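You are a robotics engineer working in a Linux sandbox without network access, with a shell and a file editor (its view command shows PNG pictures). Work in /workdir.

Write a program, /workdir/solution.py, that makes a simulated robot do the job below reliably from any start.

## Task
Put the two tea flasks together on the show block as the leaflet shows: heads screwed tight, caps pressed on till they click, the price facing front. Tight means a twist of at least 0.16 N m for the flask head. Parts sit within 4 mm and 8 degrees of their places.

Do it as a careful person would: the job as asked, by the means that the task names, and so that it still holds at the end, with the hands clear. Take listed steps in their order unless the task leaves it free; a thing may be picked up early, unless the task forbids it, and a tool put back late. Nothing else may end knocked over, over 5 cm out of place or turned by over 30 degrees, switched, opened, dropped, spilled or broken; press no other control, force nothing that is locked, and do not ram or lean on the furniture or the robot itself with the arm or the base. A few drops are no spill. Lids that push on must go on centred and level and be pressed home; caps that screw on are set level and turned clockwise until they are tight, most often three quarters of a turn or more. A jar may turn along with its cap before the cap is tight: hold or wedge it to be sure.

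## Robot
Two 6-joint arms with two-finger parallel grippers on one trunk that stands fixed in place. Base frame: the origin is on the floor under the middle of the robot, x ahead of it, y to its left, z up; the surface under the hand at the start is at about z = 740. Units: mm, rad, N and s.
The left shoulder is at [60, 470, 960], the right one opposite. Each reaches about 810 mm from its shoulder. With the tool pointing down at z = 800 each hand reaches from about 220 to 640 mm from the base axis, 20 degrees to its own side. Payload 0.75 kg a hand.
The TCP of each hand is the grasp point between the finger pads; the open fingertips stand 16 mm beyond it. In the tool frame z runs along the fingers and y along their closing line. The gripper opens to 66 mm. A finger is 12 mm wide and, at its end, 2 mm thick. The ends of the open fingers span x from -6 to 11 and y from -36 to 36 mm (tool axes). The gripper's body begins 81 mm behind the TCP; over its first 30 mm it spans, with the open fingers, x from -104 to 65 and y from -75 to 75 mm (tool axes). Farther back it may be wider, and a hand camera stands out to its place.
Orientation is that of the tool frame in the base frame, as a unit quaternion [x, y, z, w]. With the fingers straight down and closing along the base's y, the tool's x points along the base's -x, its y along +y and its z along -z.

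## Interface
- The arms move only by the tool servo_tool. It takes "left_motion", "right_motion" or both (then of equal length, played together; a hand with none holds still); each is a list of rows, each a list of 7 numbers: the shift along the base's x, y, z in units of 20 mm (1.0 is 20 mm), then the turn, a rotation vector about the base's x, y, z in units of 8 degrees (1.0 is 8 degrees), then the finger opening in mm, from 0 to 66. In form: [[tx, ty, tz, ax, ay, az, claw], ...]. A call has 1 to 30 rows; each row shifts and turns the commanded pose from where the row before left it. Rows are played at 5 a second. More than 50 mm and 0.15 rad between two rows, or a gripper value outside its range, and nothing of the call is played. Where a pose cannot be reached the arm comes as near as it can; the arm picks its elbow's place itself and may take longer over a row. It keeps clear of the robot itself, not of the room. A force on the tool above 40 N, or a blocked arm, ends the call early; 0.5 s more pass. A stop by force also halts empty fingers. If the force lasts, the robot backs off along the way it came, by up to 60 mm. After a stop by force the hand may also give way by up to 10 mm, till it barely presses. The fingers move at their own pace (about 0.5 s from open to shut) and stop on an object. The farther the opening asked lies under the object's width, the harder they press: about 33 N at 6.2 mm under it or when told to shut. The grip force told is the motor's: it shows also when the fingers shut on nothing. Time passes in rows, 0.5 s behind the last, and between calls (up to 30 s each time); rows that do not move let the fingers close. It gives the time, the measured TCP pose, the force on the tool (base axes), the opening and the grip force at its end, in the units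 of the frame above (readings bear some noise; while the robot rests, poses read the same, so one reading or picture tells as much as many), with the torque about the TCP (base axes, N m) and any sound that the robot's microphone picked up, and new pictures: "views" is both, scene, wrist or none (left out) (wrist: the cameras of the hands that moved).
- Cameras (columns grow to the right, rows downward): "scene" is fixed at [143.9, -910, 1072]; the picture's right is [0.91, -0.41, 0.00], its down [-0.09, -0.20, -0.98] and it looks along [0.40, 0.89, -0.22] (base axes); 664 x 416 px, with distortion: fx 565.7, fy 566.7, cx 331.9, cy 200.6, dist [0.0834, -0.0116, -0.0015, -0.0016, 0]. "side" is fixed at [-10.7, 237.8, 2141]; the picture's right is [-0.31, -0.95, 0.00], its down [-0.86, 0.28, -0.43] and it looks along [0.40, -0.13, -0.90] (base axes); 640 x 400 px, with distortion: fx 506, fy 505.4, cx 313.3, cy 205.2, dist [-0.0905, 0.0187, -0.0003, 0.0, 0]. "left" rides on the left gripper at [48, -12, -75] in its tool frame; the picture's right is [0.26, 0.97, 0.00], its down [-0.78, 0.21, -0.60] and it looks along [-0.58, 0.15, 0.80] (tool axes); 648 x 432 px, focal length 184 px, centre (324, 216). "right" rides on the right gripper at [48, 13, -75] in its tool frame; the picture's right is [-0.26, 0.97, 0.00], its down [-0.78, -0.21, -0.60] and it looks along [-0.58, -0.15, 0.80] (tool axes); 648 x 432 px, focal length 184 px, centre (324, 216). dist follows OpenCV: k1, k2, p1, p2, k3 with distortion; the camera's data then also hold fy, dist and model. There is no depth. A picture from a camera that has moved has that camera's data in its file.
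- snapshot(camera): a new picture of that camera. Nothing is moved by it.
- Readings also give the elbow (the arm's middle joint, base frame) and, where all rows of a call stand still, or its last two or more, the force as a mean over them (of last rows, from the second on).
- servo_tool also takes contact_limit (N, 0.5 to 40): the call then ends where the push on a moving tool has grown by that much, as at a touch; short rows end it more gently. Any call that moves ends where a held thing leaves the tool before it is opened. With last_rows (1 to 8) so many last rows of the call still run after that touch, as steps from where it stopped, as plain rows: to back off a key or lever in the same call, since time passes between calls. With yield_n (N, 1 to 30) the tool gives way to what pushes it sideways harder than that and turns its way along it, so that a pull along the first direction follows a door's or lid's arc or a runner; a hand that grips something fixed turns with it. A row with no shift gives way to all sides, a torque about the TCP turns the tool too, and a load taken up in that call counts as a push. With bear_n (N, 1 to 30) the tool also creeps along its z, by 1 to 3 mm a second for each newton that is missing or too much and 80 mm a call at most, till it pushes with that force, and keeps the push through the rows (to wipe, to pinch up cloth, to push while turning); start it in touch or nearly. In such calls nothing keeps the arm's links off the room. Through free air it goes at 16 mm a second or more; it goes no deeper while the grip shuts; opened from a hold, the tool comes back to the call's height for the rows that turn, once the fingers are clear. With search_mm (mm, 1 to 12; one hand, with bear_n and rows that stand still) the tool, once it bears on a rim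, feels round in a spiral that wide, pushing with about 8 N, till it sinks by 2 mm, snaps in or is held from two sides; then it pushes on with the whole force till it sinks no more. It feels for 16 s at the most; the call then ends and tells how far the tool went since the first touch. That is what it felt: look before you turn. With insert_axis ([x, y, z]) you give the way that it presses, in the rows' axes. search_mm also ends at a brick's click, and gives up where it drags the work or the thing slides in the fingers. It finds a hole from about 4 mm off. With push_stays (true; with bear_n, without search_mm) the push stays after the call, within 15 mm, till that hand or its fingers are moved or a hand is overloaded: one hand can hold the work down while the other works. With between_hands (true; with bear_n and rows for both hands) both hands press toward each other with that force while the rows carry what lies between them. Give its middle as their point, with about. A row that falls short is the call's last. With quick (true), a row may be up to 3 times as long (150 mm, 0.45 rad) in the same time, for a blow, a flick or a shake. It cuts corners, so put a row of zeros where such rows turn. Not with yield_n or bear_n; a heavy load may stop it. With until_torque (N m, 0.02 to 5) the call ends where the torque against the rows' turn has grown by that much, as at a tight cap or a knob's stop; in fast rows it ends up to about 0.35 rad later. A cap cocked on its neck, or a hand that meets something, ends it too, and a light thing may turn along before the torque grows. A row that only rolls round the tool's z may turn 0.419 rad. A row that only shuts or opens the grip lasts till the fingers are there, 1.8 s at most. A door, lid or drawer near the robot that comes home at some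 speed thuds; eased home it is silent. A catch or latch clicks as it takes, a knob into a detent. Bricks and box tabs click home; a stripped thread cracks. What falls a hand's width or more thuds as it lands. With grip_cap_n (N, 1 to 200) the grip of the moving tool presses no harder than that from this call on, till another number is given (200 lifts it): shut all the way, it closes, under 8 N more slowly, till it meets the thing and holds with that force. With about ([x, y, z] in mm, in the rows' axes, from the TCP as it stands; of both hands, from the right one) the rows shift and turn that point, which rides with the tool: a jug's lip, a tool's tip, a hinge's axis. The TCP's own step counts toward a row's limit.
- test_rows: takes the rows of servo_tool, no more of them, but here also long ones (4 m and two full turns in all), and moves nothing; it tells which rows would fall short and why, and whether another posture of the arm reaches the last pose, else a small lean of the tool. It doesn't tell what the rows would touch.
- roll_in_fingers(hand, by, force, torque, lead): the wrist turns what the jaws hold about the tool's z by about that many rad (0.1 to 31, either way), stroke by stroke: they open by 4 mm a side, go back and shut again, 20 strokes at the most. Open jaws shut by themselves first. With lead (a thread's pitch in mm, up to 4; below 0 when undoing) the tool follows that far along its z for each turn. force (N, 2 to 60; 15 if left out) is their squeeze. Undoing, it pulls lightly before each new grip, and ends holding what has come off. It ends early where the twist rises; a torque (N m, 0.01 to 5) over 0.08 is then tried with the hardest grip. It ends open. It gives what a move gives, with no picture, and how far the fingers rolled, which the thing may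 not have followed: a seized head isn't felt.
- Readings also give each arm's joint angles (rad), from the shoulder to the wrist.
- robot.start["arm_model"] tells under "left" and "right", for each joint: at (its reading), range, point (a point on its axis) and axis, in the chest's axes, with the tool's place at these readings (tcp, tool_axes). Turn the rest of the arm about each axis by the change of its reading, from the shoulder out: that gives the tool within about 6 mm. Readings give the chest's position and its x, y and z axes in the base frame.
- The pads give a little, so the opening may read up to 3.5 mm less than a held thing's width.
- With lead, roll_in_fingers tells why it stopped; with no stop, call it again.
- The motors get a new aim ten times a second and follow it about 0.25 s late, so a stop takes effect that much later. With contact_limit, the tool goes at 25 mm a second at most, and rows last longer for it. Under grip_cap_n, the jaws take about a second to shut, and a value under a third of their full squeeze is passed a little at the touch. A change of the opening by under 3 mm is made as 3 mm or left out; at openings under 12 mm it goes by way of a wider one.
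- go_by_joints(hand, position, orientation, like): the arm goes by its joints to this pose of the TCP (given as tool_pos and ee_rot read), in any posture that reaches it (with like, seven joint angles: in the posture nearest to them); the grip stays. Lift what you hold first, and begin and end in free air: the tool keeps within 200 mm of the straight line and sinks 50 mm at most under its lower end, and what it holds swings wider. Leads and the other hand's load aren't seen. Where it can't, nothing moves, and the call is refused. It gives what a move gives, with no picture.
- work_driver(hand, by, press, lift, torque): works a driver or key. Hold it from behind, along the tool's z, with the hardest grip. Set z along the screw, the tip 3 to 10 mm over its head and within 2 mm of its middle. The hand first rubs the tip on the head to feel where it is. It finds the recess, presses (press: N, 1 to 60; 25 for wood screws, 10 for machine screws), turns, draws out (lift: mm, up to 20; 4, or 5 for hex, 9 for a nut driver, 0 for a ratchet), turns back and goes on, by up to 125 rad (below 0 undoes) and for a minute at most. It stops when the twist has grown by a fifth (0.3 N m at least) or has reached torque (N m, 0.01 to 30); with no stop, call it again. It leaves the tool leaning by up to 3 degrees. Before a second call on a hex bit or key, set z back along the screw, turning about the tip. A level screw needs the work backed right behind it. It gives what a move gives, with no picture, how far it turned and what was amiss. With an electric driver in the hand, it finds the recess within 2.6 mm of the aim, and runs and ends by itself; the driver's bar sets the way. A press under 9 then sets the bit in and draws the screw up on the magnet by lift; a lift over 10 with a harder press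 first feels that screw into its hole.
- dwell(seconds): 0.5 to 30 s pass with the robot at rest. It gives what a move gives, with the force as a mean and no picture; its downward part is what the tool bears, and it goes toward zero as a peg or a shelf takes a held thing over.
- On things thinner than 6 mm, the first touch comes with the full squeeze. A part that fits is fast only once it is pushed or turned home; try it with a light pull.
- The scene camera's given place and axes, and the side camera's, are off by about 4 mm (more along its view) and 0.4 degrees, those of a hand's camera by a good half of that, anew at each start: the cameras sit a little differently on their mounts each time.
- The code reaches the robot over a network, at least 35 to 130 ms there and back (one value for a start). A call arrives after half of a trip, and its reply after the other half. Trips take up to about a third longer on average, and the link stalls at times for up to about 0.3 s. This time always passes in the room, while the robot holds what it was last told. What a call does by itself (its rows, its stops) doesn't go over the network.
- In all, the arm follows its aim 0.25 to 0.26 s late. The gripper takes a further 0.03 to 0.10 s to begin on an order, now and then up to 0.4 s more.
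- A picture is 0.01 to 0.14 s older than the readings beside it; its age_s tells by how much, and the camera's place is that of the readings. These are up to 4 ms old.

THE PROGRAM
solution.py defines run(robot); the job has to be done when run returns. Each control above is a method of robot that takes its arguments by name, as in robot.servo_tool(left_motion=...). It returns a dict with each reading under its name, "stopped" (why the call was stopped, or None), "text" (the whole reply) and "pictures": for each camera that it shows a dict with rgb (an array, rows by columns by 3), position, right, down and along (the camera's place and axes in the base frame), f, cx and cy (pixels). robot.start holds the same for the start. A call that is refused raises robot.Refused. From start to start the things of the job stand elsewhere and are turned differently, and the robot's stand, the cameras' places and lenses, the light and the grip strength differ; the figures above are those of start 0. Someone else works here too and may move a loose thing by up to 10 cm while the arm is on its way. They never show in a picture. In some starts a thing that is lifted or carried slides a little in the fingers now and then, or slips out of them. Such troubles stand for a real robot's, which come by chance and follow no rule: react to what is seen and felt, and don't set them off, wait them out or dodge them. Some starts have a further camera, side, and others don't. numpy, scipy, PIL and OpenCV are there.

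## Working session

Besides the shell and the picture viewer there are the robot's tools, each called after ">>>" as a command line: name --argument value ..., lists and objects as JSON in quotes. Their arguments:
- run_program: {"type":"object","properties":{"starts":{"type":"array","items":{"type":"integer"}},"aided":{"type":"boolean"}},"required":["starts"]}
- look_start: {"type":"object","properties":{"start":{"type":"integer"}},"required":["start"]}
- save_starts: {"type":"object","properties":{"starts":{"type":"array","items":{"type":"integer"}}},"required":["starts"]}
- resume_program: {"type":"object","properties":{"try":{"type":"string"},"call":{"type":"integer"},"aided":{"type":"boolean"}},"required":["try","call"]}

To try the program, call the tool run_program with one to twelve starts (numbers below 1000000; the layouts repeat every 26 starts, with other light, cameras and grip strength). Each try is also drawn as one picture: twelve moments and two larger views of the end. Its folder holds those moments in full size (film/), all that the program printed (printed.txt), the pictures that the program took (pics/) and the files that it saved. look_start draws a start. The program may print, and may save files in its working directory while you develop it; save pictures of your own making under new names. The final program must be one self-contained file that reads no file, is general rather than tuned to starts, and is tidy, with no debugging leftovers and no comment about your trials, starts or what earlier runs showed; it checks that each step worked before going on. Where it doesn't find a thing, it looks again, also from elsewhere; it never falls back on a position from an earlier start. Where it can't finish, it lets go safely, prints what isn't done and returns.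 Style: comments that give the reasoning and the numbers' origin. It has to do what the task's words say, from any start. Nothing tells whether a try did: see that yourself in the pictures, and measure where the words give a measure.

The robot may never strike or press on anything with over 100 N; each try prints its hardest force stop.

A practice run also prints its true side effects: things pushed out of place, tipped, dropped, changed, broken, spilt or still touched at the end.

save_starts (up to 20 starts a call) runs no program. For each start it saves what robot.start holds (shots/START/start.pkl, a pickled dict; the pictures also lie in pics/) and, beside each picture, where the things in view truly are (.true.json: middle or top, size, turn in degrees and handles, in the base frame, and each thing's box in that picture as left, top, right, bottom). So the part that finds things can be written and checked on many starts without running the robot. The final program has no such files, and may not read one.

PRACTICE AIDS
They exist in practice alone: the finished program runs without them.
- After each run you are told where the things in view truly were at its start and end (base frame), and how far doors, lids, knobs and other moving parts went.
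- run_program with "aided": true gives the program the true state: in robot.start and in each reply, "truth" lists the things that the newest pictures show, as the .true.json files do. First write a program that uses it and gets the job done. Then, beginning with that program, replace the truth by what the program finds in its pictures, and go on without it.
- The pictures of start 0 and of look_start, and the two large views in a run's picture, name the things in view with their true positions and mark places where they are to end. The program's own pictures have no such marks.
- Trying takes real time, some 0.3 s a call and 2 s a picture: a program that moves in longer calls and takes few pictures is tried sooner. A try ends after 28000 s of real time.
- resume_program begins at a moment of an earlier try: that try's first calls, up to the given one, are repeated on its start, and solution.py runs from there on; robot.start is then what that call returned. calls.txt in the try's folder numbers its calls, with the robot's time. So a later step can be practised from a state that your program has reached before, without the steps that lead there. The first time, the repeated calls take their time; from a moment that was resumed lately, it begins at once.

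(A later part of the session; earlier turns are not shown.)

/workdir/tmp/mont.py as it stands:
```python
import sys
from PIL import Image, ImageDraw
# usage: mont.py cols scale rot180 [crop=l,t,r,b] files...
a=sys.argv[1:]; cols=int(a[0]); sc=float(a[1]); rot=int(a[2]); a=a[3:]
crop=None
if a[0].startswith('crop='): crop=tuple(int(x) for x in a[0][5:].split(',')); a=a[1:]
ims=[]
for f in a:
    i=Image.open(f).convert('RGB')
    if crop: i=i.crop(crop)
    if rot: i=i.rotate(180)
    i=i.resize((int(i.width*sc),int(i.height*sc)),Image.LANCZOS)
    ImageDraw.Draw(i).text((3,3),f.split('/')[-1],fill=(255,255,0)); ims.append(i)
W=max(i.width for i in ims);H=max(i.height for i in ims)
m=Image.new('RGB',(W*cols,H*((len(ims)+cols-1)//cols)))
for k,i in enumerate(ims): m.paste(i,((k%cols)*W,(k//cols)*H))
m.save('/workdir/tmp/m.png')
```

View /workdir/tmp/m.png

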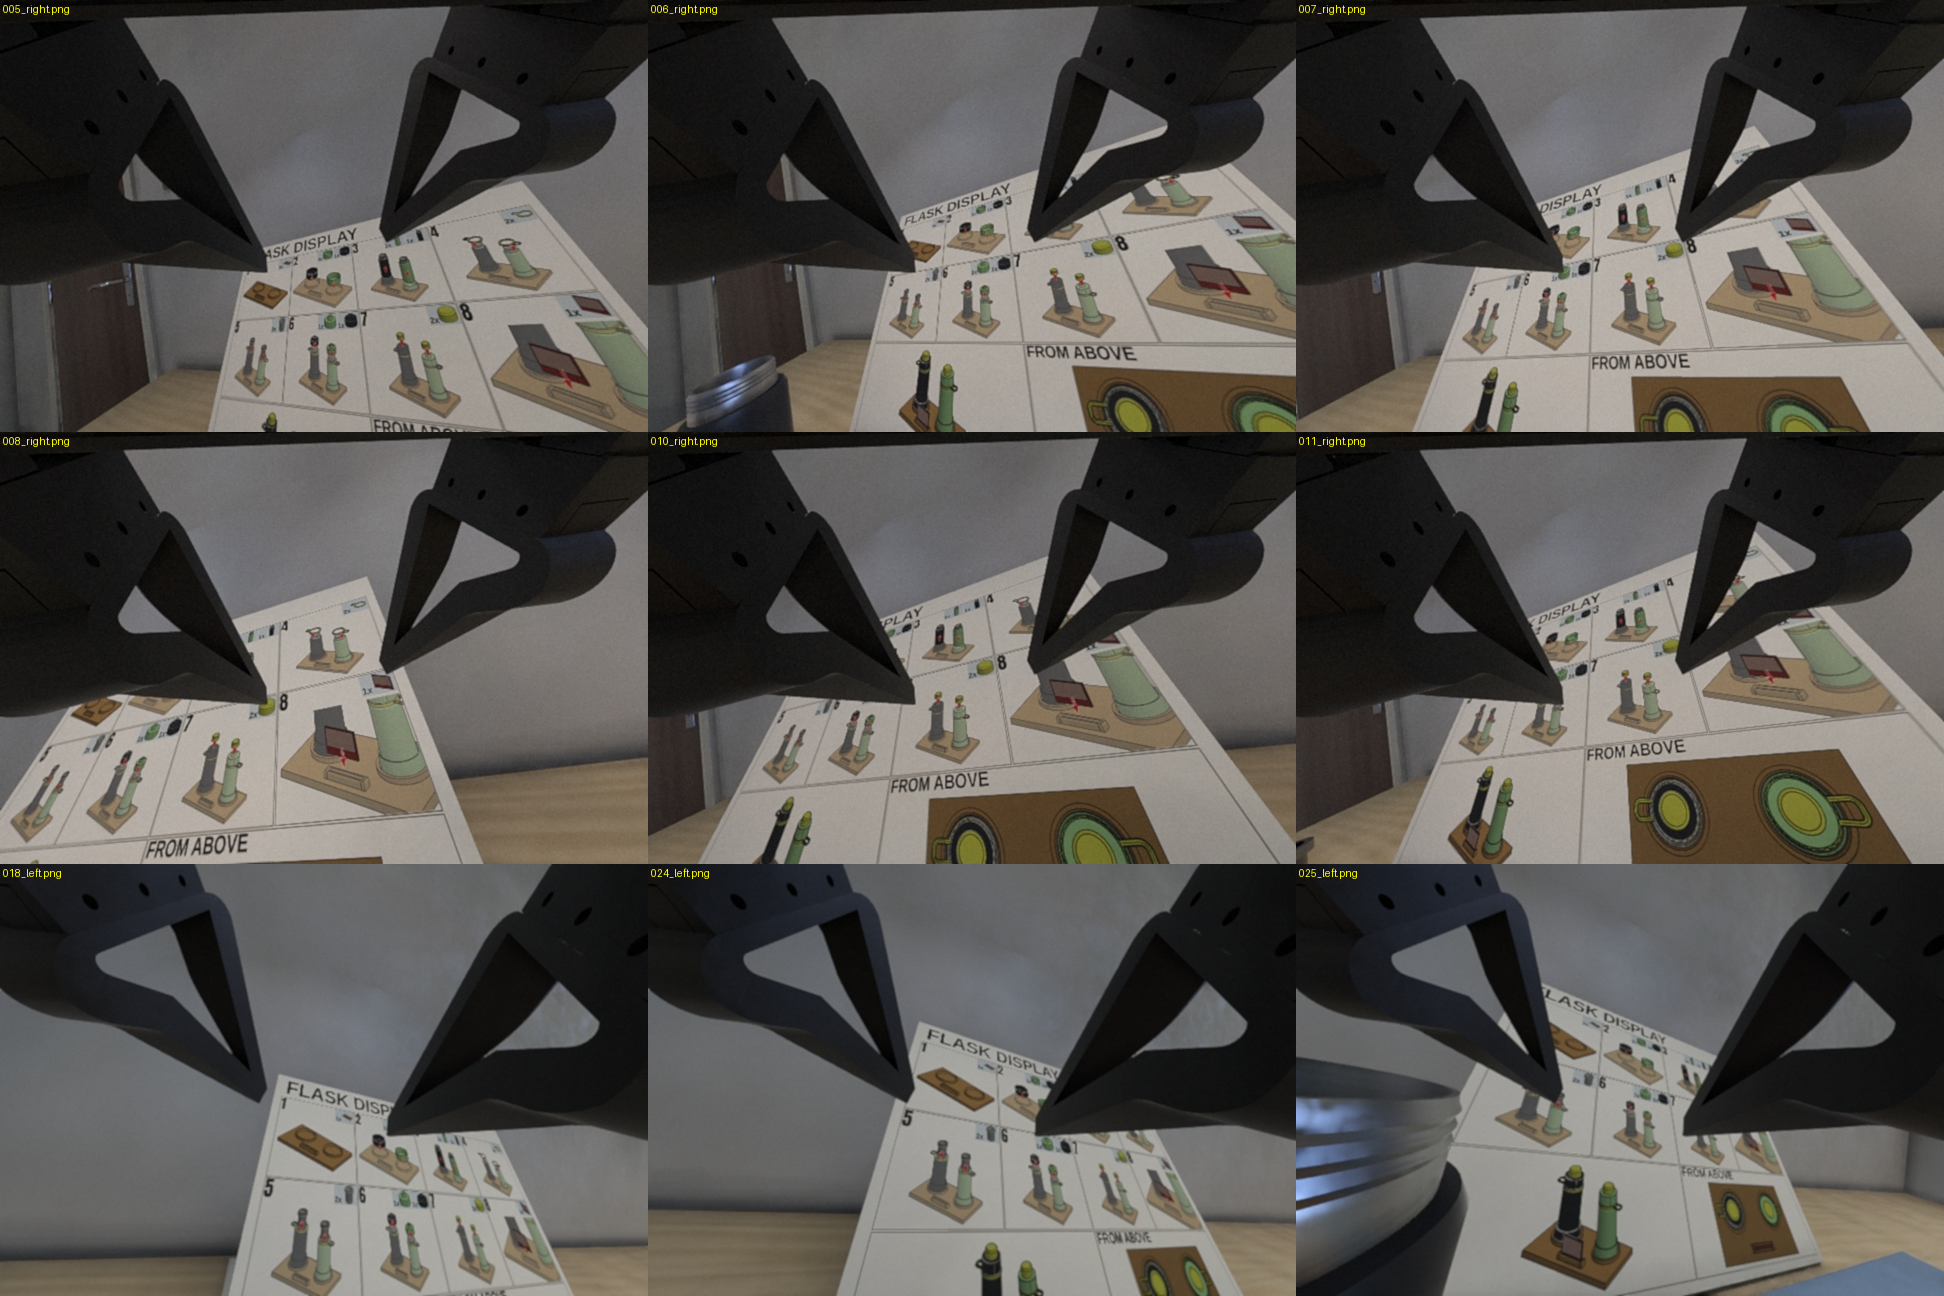

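```bash
cd /workdir; python3 - <<'E'
from PIL import Image
def c(f,box,s): 
    i=Image.open('runs/005_start1/pics/'+f).rotate(180).crop(box); return i.resize((i.width*s,i.height*s),Image.BICUBIC)
ims=[c('011_right.png',(300,290,648,432),3),c('025_left.png',(200,280,520,432),3),c('005_right.png',(350,190,580,310),4),c('025_left.png',(160,130,420,290),3),c('008_right.png',(270,160,460,260),5),c('024_left.png',(230,160,460,370),3)]
m=Image.new('RGB',(2010,1650))
pos=[(0,0),(1050,0),(0,460),(1050,460),(0,960),(1050,960)]
for i,p in zip(ims,pos): m.paste(i,p)
m.save('tmp/m.png')
E
```

```text
(no output)
```

View /workdir/tmp/m.png

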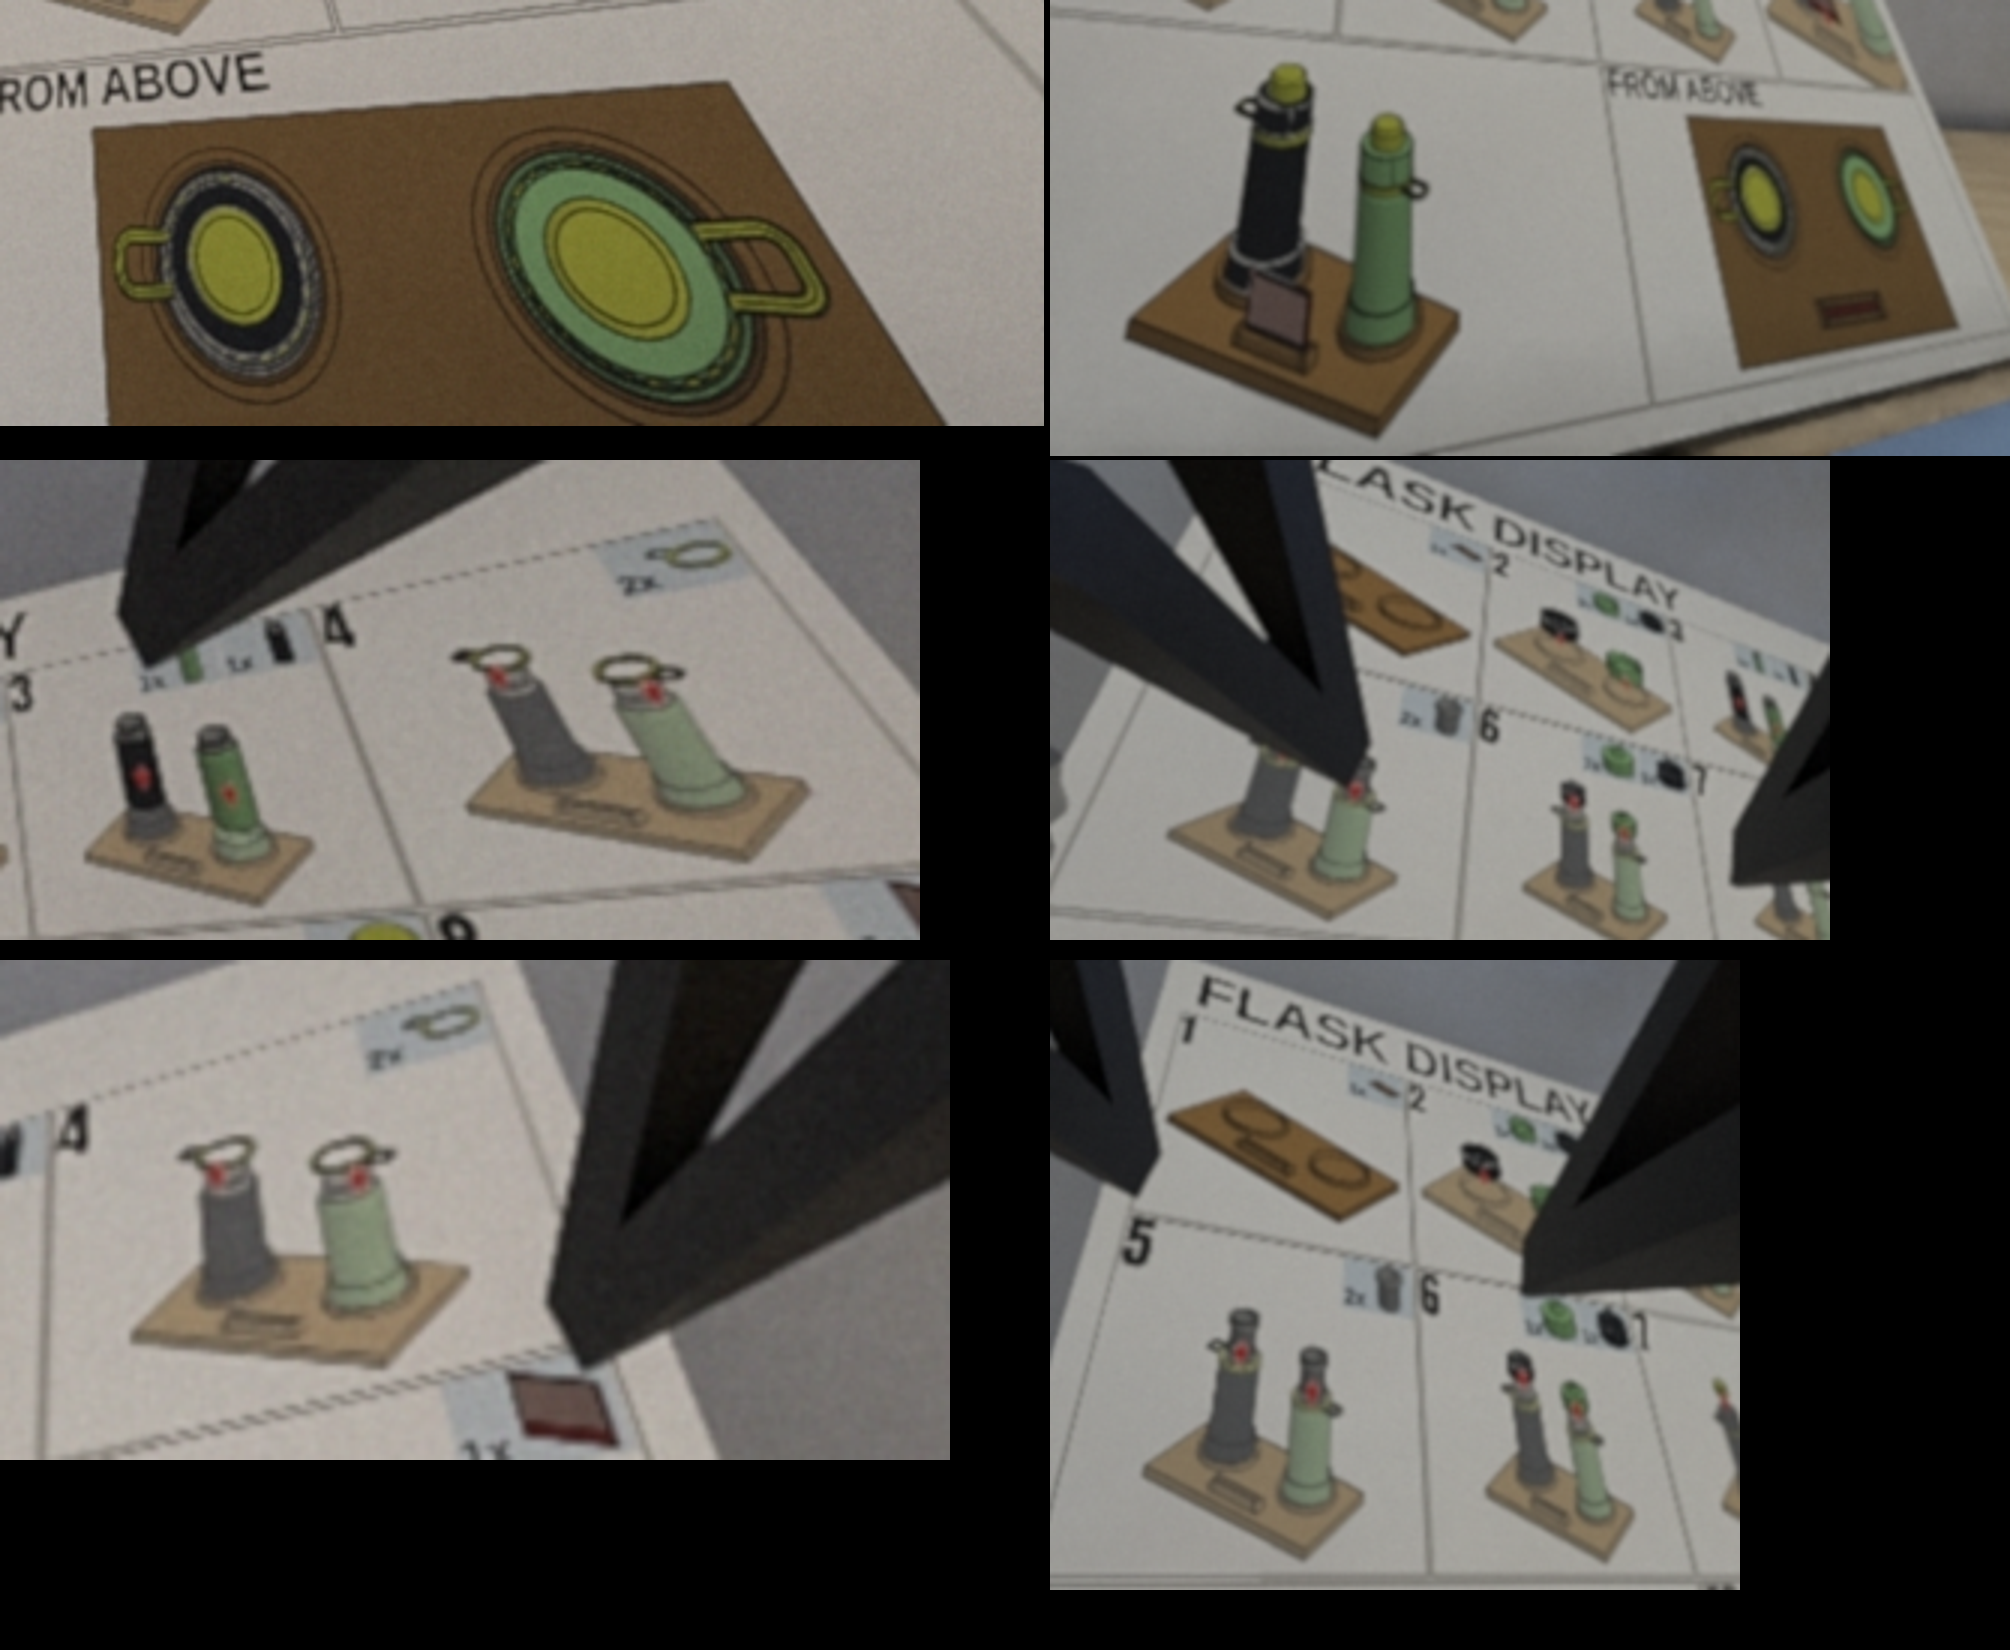

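```bash
cd /workdir; cat > tmp/lib0.py <<'E'
import numpy as np, pickle, os
from scipy.spatial.transform import Rotation as Rot
np.set_printoptions(precision=2, suppress=True, linewidth=160)
DOWN=Rot.from_quat([0,1,0,0])
def ori(yaw=0,pitch=0,roll=0):
    return Rot.from_euler('z',yaw,degrees=True)*Rot.from_euler('y',-pitch,degrees=True)*Rot.from_euler('x',roll,degrees=True)*DOWN
SH={'left':np.array([60,470,960.]),'right':np.array([60,-470,960.])}
def radial(h,p,pitch,dyaw=0,roll=0):
    d=np.array(p)-SH[h]
    return ori(np.degrees(np.arctan2(d[1],d[0]))+dyaw,pitch)*Rot.from_euler('z',roll,degrees=True)
def wr(h,p,R): return np.linalg.norm(np.array(p)-199.7*R.apply([0,0,1])-SH[h])
def minpitch(h,p,lo=0,lim=585,dyaw=0):
    for a in range(lo,90):
        if wr(h,p,radial(h,p,a,dyaw))<=lim: return a
    return 80
class B:
    def __init__(s,robot):
        s.r=robot; s.last=robot.start; s.g={'left':66,'right':66}; s.log=[]
        s.cmd={h:s.pose(h) for h in s.g}
    def pose(s,h): return np.array(s.last[h+'_tool_pos']),Rot.from_quat(s.last[h+'_ee_rot'])
    def rows(s,h,p,R,g,step=30,ang=0.12,n=None,tail=0):
        p0,R0=s.cmd[h]
        d=np.array(p)-p0; w=(R*R0.inv()).as_rotvec()
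        n=n or max(1,int(np.ceil(max(np.linalg.norm(d)/step,np.linalg.norm(w)/ang))))
        return [list(d/n/20)+list(np.degrees(w)/n/8)+[g]]*n+[[0]*6+[g]]*tail
    def move(s,h,p,R,g=None,views='none',step=30,tail=0,tag='',**k):
        if g is not None: s.g[h]=g
        rows=s.rows(h,p,R,s.g[h],step=step,tail=tail)
        while len(rows)>30:
            s.last=s.r.servo_tool(**{h+'_motion':rows[:30]},views='none',**k); rows=rows[30:]
        s.last=s.r.servo_tool(**{h+'_motion':rows},views=views,**k)
        s.cmd[h]=(np.array(p,float),R)
        q,Q=s.pose(h)
        print(tag,h[0],np.array(p,float).round(1),'err',q-np.array(p),np.degrees((Q*R.inv()).as_rotvec()),'F',s.last[h+'_contact_force'],'t',s.last['time_s'],s.last['stopped'])
        s.log.append(dict(tag=tag,h=h,cmd=(np.array(p,float),R.as_matrix()),r=s.last))
        return s.last
    def save(s): pickle.dump((s.r.start,s.log),open('log.pkl','wb'))
E
cat > solution.py <<'E'
exec(open('/workdir/tmp/lib0.py').read())
def run(robot):
    b=B(robot)
    T=robot.start['truth']
    for h,sg in [('right',-1),('left',1)]:
        home=b.pose(h)
        def f(n): return np.array([t for t in T if t['name']==n and (t['centre'][1]*sg>0 or n=='price sign')][0]['centre'])
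        for n,dz in [('flask boot',45),('carry ring',40),('spout cap',45),('tea strainer',55),('flask head',50),('tea flask',95),('price sign',55),('seat',40),('slot',40)]:
            c=f(n) if n not in('seat','slot') else (np.array([590,sg*50,770.]) if n=='seat' else np.array([530,0,770.]))
            d=c-SH[h]; d[2]=0; d/=np.linalg.norm(d)
            p=c+[0,0,dz]+d*(20 if n!='seat' else 0)
            a=minpitch(h,p); hi=p.copy(); hi[2]=935; hi-=d*40
            b.move(h,hi,radial(h,hi,minpitch(h,hi)),views='wrist',tag=n+' hi',tail=1)
            b.move(h,p,radial(h,p,a),views='wrist',tag=n,tail=1)
            b.move(h,hi,radial(h,hi,minpitch(h,hi)))
        p=np.array([560,sg*60,850.]); R=radial(h,p,40)
        b.move(h,p,R,views='wrist',tag='step',tail=1)
        if h=='right':
          for ax in range(3):
            for s in [1]*5+[-1]*7:
                p=p+np.eye(3)[ax]*s*1.5
                b.move(h,p,R,tag='step')
        b.move(h,*home)
    b.save()
E
```

```text
(no output)
```

>>> run_program --starts '[0]' --aided true

```text
start 0: the program ran to its end; ended at 133 s after 94 calls; force stops 0; side effects: none; picture: runs/006_start0/film.png
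truly, at the start (base frame, mm): flask boot middle [404.0, 378.0, 761.0], turned -73.0 degrees; tea flask middle [648.0, 217.0, 813.0], turned 51.0 degrees; tea strainer middle [561.0, 357.0, 773.0], turned 26.0 degrees; carry ring middle [484.0, 175.0, 759.0], turned 0.0 degrees; flask boot middle [323.0, -112.0, 753.0], turned 39.0 degrees; tea flask middle [634.0, -217.0, 813.0], turned 39.0 degrees; tea strainer middle [709.0, -303.0, 773.0], turned -123.0 degrees; carry ring middle [484.0, -175.0, 759.0], turned 0.0 degrees; price sign middle [428.0, 0.0, 772.0], turned -90.0 degrees; flask head middle [649.0, 393.0, 766.0], turned -23.0 degrees; spout cap middle [473.0, 370.0, 757.0], turned -90.0 degrees; flask head middle [659.0, -396.0, 766.0], turned 137.0 degrees; spout cap middle [473.0, -370.0, 757.0], turned -90.0 degrees
truly, at the end (base frame, mm): flask boot middle [404.0, 378.0, 761.0], turned -73.0 degrees; tea flask middle [648.0, 217.0, 813.0], turned 51.0 degrees; tea strainer middle [561.0, 357.0, 773.0], turned 26.0 degrees; carry ring middle [484.0, 175.0, 759.0], turned 0.0 degrees; flask boot middle [323.0, -112.0, 753.0], turned 39.0 degrees; tea flask middle [634.0, -217.0, 813.0], turned 39.0 degrees; tea strainer middle [709.0, -303.0, 773.0], turned -123.0 degrees; carry ring middle [484.0, -175.0, 759.0], turned 0.0 degrees; price sign middle [428.0, 0.0, 772.0], turned -90.0 degrees; flask head middle [649.0, 393.0, 766.0], turned -23.0 degrees; spout cap middle [473.0, 370.0, 757.0], turned -90.0 degrees; flask head middle [659.0, -396.0, 766.0], turned 137.0 degrees; spout cap middle [473.0, -370.0, 757.0], turned -90.0 degrees; blue kit board middle [553.0, 0.0, 750.0], turned -90.0 degrees
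 [3.0, -1.6, -4.9] t 93.0 None
spout cap hi l [453.6 374.7 935. ] err [-1.76  0.49 -4.  ] [-0.59  1.8   0.06] F [14.2, -4.2, -0.1] t 95.2 None
spout cap l [492.4 365.3 802. ] err [-6.04  3.11  3.7 ] [-0.69  1.01  0.29] F [-12.1, 2.9, 4.1] t 97.0 None
 l [453.6 374.7 935. ] err [ -2.36  -0.01 -11.3 ] [-0.65  2.27 -0.17] F [2.7, 0.3, -6.1] t 98.6 None
tea strainer hi l [541.5 361.4 935. ] err [-4.19 -0.7   1.8 ] [-1.06  0.81 -0.26] F [-18.0, 3.0, -3.3] t 100.0 None
tea strainer l [580.5 352.6 828. ] err [-7.61  1.4   0.5 ] [-0.9   1.25 -0.03] F [-17.6, 3.3, 2.1] t 101.6 None
 l [541.5 361.4 935. ] err [  0.61  -1.1  -15.  ] [-0.82  1.94 -0.15] F [18.0, -3.3, 0.4] t 103.0 None
flask head hi l [629.2 395.6 935. ] err [-4.77  0.31  0.9 ] [-0.89  0.58 -0.17] F [-25.9, 2.9, -5.9] t 104.6 None
flask head l [668.8 390.4 816. ] err [-6.53  1.39 -0.6 ] [-0.98  1.1  -0.24] F [-24.4, 2.6, 2.0] t 106.4 None
 l [629.2 395.6 935. ] err [ -4.27   0.01 -25.7 ] [-0.84  3.1  -0.29] F [-3.9, 0.7, -7.1] t 108.0 None
tea flask hi l [629.6 224.9 935. ] err [-4.53  2.8  -7.1 ] [-0.47  2.02  0.01] F [-18.0, 7.4, -3.7] t 110.0 None
tea flask l [666.4 209.1 908. ] err [-3.47  3.4  -2.4 ] [-0.48  1.36 -0.29] F [-23.2, 10.3, -1.3] t 111.2 None
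 l [629.6 224.9 935. ] err [ -1.23   1.5  -26.5 ] [-0.04  2.62 -0.42] F [6.7, -2.9, -4.3] t 112.2 None
price sign hi l [415.7  15.7 935. ] err [-0.27  4.45 -1.4 ] [-0.22  1.14 -0.01] F [-15.8, 20.5, -5.5] t 115.0 None
price sign l [440.3 -15.7 827. ] err [-1.33  6.35 -2.6 ] [ 0.16  1.34 -0.2 ] F [-15.7, 18.7, 1.1] t 116.6 None
 l [415.7  15.7 935. ] err [ -2.67   5.35 -26.  ] [ 1.56  2.68 -0.23] F [-0.5, 1.9, -6.6] t 118.0 None
seat hi l [558.7  74.8 935. ] err [-4.25  2.36 -2.  ] [-0.47  1.26 -0.58] F [-9.8, 6.6, -0.8] t 120.0 None
seat l [590.  50. 810.] err [-4.8  5.7 -3.5] [ 0.21  1.44 -0.56] F [-19.4, 16.3, 2.6] t 121.7 None
 l [558.7  74.8 935. ] err [ -3.65   2.66 -31.4 ] [ 1.09  2.95 -0.5 ] F [-2.7, 2.1, -7.5] t 123.3 None
slot hi l [515.9  14.1 935. ] err [ -2.86   4.76 -26.8 ] [ 1.48  2.76 -0.5 ] F [14.4, -14.1, -0.7] t 124.7 None
slot l [544.1 -14.1 810. ] err [-4.14  5.84 -0.2 ] [-0.16  1.   -0.6 ] F [-9.7, 11.0, 3.9] t 126.5 None
 l [515.9  14.1 935. ] err [ -4.86   3.36 -31.7 ] [ 1.46  3.01 -0.54] F [-2.3, 2.7, -6.4] t 128.1 None
step l [560.  60. 850.] err [ -6.2   3.  -17.4] [ 0.55  1.88 -1.02] F [12.3, -10.1, -2.6] t 129.7 None
 l [ 264.9  118.7 1066.6] err [  1.4  -1.6 -10.2] [ 1.26  0.57 -0.11] F [-0.1, 2.1, -7.8] t 133.0 None
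```

```bash
cd /workdir; head -66 runs/006_start0/printed.txt; ls runs/006_start0/pics/*_right.png | tr '\n' ' '; python3 tmp/mont.py 3 1 1 $(ls runs/006_start0/pics/*_right.png | tail -n +2 | awk 'NR%2==0' | head -9)
```

```text
flask boot hi r [ 311.2 -128.1  935. ] err [-0.96 -1.28  8.5 ] [ 0.77  0.52 -0.47] F [1.5, 3.0, 5.0] t 2.4 None
flask boot r [334.8 -95.9 798. ] err [-5.44 -8.52  4.4 ] [-0.06  1.13 -0.11] F [-8.1, -10.5, 3.4] t 4.2 None
 r [ 311.2 -128.1  935. ] err [ -2.96  -3.68 -11.7 ] [-1.19  2.09  0.05] F [-0.1, -1.4, -7.1] t 5.8 None
carry ring hi r [ 467.6 -186.4  935. ] err [-4.78 -1.48  2.7 ] [0.74 0.71 0.08] F [-15.1, -10.5, -3.6] t 7.8 None
carry ring r [ 500.4 -163.6  799. ] err [-5.62 -4.82  0.8 ] [ 0.49  1.11 -0.28] F [-15.2, -9.3, 2.9] t 9.6 None
 r [ 467.6 -186.4  935. ] err [ -1.98  -0.98 -16.2 ] [-0.04  2.03 -0.02] F [9.6, 7.9, -3.0] t 11.2 None
spout cap hi r [ 453.6 -374.7  935. ] err [-2.26 -0.79 -6.6 ] [ 0.55  2.14 -0.06] F [15.9, 4.3, 0.2] t 13.3 None
spout cap r [ 492.4 -365.3  802. ] err [-8.04 -4.01  3.3 ] [ 0.8   1.02 -0.06] F [-11.7, -2.9, 3.1] t 15.2 None
 r [ 453.6 -374.7  935. ] err [ -6.16  -1.29 -10.9 ] [ 0.55  2.14 -0.06] F [0.0, -0.4, -6.8] t 16.7 None
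tea strainer hi r [ 689.6 -308.   935. ] err [-3.23 -2.52 -0.2 ] [0.84 0.83 0.4 ] F [-25.2, -7.0, -4.2] t 19.3 None
tea strainer r [ 728.4 -298.   828. ] err [-4.87 -2.38 -2.1 ] [0.56 1.35 0.52] F [-24.7, -6.2, 4.0] t 20.9 None
 r [ 689.6 -308.   935. ] err [ -4.93  -0.52 -30.3 ] [0.36 3.13 0.72] F [-2.1, -0.3, -7.2] t 22.3 None
flask head hi r [ 639.2 -398.5  935. ] err [ -3.85   0.85 -24.4 ] [0.81 2.88 0.27] F [13.0, 2.0, -3.3] t 23.9 None
flask head r [ 678.8 -393.5  816. ] err [-5.75 -2.35  0.3 ] [0.78 1.24 0.19] F [-23.5, -3.4, 1.9] t 25.7 None
 r [ 639.2 -398.5  935. ] err [ -4.75  -0.75 -28.  ] [0.82 2.88 0.16] F [-2.1, 0.2, -6.9] t 27.3 None
tea flask hi r [ 615.7 -225.1  935. ] err [-1.9  -4.03 -5.5 ] [0.64 1.34 0.06] F [-22.2, -9.7, -5.1] t 29.3 None
tea flask r [ 652.3 -208.9  908. ] err [-1.7  -4.27 -0.3 ] [0.62 0.72 0.29] F [5.6, 2.6, 4.3] t 30.5 None
 r [ 615.7 -225.1  935. ] err [ -0.7   -2.63 -28.5 ] [-0.08  2.96  0.24] F [2.7, 1.2, -7.0] t 31.5 None
price sign hi r [415.7 -15.7 935. ] err [-1.17 -4.25 -0.1 ] [0.32 0.93 0.01] F [-15.9, -19.8, -4.1] t 34.3 None
price sign r [440.3  15.7 827. ] err [-2.63 -5.85 -1.1 ] [-0.32  1.39  0.3 ] F [-15.9, -19.6, 1.6] t 35.9 None
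 r [415.7 -15.7 935. ] err [ -1.77  -4.25 -27.  ] [-1.71  2.74  0.12] F [-2.2, -1.9, -7.0] t 37.3 None
seat hi r [558.7 -74.8 935. ] err [-3.95 -2.36 -2.5 ] [0.3  1.08 0.53] F [-21.7, -17.2, -3.1] t 39.5 None
seat r [590. -50. 810.] err [-6.  -6.  -2.4] [-0.14  1.5   0.21] F [-19.6, -16.1, 3.5] t 41.3 None
 r [558.7 -74.8 935. ] err [ -4.95  -2.76 -29.5 ] [-0.8   2.79  0.57] F [-3.7, -2.5, -6.4] t 43.0 None
slot hi r [515.9 -14.1 935. ] err [ -2.66  -4.66 -24.8 ] [-1.37  2.56  0.37] F [23.2, 21.1, 1.3] t 44.4 None
slot r [544.1  14.1 810. ] err [-6.04 -7.74 -1.9 ] [-0.    1.48  0.46] F [-17.0, -16.8, 3.5] t 46.1 None
 r [515.9 -14.1 935. ] err [ -2.96  -4.36 -30.2 ] [-1.61  2.71  0.58] F [-1.1, -1.9, -7.1] t 47.8 None
step r [560. -60. 850.] err [ -6.5  -4.1 -17.2] [-0.66  2.12  0.77] F [13.8, 12.3, -4.1] t 49.3 None
step r [561.5 -60.  850. ] err [ -7.3  -4.4 -16.9] [-0.63  2.01  0.76] F [6.0, 5.2, -2.5] t 50.1 None
step r [563. -60. 850.] err [ -7.7  -5.6 -16.9] [-0.63  2.01  0.76] F [-3.9, -2.5, -3.2] t 50.9 None
step r [564.5 -60.  850. ] err [ -8.1  -5.6 -15.4] [-0.58  1.88  0.78] F [-8.4, -6.1, -2.4] t 51.7 None
step r [566. -60. 850.] err [ -8.   -4.9 -13. ] [-0.4   1.71  0.79] F [-9.8, -6.7, -1.9] t 52.5 None
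step r [567.5 -60.  850. ] err [-7.2 -4.1 -9.7] [-0.22  1.5   0.84] F [-11.7, -8.3, -0.4] t 53.3 None
step r [566. -60. 850.] err [-5.5 -4.  -9.5] [-0.14  1.42  0.73] F [-3.2, -3.4, -0.7] t 54.1 None
step r [564.5 -60.  850. ] err [-4.  -4.  -9.5] [-0.14  1.42  0.73] F [6.2, 4.6, 1.1] t 54.9 None
step r [563. -60. 850.] err [ -3.8  -4.9 -11.8] [-0.33  1.62  0.68] F [11.3, 8.5, -1.0] t 55.6 None
step r [561.5 -60.  850. ] err [ -3.8  -4.8 -13.1] [-0.47  1.69  0.66] F [10.9, 9.1, -2.1] t 56.4 None
step r [560. -60. 850.] err [ -3.6  -4.3 -13.7] [-0.4   1.82  0.71] F [12.7, 9.1, -1.1] t 57.2 None
step r [558.5 -60.  850. ] err [ -3.9  -4.9 -16.6] [-0.53  2.05  0.8 ] F [13.1, 9.2, -2.5] t 58.0 None
step r [557. -60. 850.] err [ -4.4  -5.  -18.9] [-0.64  2.16  0.64] F [14.4, 10.5, -3.0] t 58.8 None
step r [557.  -58.5 850. ] err [ -5.3  -5.9 -18.8] [-0.64  2.16  0.64] F [8.8, 6.9, -2.9] t 59.6 None
step r [557. -57. 850.] err [ -5.4  -7.  -18.5] [-0.77  2.08  0.74] F [-0.8, -1.4, -3.1] t 60.4 None
step r [557.  -55.5 850. ] err [ -6.3  -7.3 -18.3] [-0.77  2.08  0.74] F [-3.3, -4.3, -3.1] t 61.2 None
step r [557. -54. 850.] err [ -5.3  -6.5 -15.6] [-0.56  1.92  0.65] F [-8.0, -7.3, -2.4] t 62.0 None
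step r [557.  -52.5 850. ] err [ -5.4  -7.6 -15. ] [-0.51  1.79  0.67] F [-8.9, -7.9, -2.6] t 62.7 None
step r [557. -54. 850.] err [ -5.3  -5.9 -14.6] [-0.51  1.79  0.67] F [-4.5, -4.2, -2.2] t 63.5 None
step r [557.  -55.5 850. ] err [ -5.3  -4.2 -14.5] [-0.54  1.77  0.77] F [3.8, 5.3, -1.1] t 64.3 None
step r [557. -57. 850.] err [ -5.4  -2.8 -14.4] [-0.54  1.77  0.77] F [11.2, 9.2, -2.4] t 65.1 None
step r [557.  -58.5 850. ] err [ -5.2  -2.9 -15.8] [-0.58  1.88  0.78] F [11.5, 9.9, -1.9] t 65.9 None
step r [557. -60. 850.] err [ -5.4  -3.6 -17.9] [-0.63  2.01  0.76] F [12.6, 11.9, -3.0] t 66.7 None
step r [557.  -61.5 850. ] err [ -6.2  -4.1 -20. ] [-0.7   2.22  0.79] F [14.2, 11.9, -3.5] t 67.5 None
step r [557. -63. 850.] err [ -6.8  -4.1 -21.3] [-0.92  2.41  0.84] F [15.5, 11.9, -4.4] t 68.3 None
step r [557.  -63.  851.5] err [ -6.5  -4.5 -22.7] [-0.92  2.41  0.84] F [9.9, 9.3, -5.6] t 69.0 None
step r [557. -63. 853.] err [ -6.5  -4.6 -24. ] [-0.92  2.41  0.84] F [9.1, 7.1, -5.7] t 69.8 None
step r [557.  -63.  854.5] err [ -6.5  -4.5 -25.7] [-0.92  2.41  0.84] F [8.6, 7.0, -6.6] t 70.6 None
step r [557. -63. 856.] err [ -6.7  -4.7 -25.6] [-0.92  2.41  0.84] F [9.1, 8.0, -7.6] t 71.4 None
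step r [557.  -63.  857.5] err [ -6.7  -4.7 -25.8] [-0.92  2.41  0.84] F [9.2, 7.5, -7.8] t 72.2 None
step r [557. -63. 856.] err [ -6.6  -4.9 -23.8] [-0.92  2.41  0.84] F [14.0, 10.8, -5.9] t 73.0 None
step r [557.  -63.  854.5] err [ -6.7  -5.  -22.4] [-0.92  2.41  0.84] F [13.4, 10.8, -4.4] t 73.8 None
step r [557. -63. 853.] err [ -6.7  -5.1 -20.7] [-0.85  2.32  0.73] F [10.7, 9.2, -4.0] t 74.6 None
step r [557.  -63.  851.5] err [ -6.2  -4.4 -18.6] [-0.8   2.18  0.75] F [10.8, 8.9, -2.8] t 75.3 None
step r [557. -63. 850.] err [ -5.8  -4.1 -16.6] [-0.69  1.99  0.62] F [10.7, 7.5, -3.0] t 76.1 None
step r [557.  -63.  848.5] err [ -5.7  -4.2 -14.8] [-0.56  1.92  0.65] F [6.4, 5.8, -2.8] t 76.9 None
step r [557. -63. 847.] err [ -5.1  -3.5 -12.7] [-0.37  1.72  0.69] F [9.8, 8.8, -1.3] t 77.7 None
 r [ 275.1  -92.8 1081.5] err [  3.1   1.7 -15.3] [-1.26  0.46  0.  ] F [-0.7, -1.5, -8.3] t 80.9 None
flask boot hi l [384.7 383.2 935. ] err [-0.18 -0.17  6.2 ] [-0.97 -0.33  0.04] F [2.0, -2.5, 5.0] t 83.9 None
runs/006_start0/pics/000_right.png runs/006_start0/pics/001_right.png runs/006_start0/pics/002_right.png runs/006_start0/pics/005_right.png runs/006_start0/pics/006_right.png runs/006_start0/pics/009_right.png runs/006_start0/pics/010_right.png runs/006_start0/pics/013_right.png runs/006_start0/pics/014_right.png runs/006_start0/pics/017_right.png runs/006_start0/pics/018_right.png runs/006_start0/pics/020_right.png runs/006_start0/pics/022_right.png runs/006_start0/pics/024_right.png runs/006_start0/pics/025_right.png runs/006_start0/pics/028_right.png runs/006_start0/pics/029_right.png runs/006_start0/pics/032_right.png runs/006_start0/pics/033_right.png runs/006_start0/pics/036_right.png 
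```

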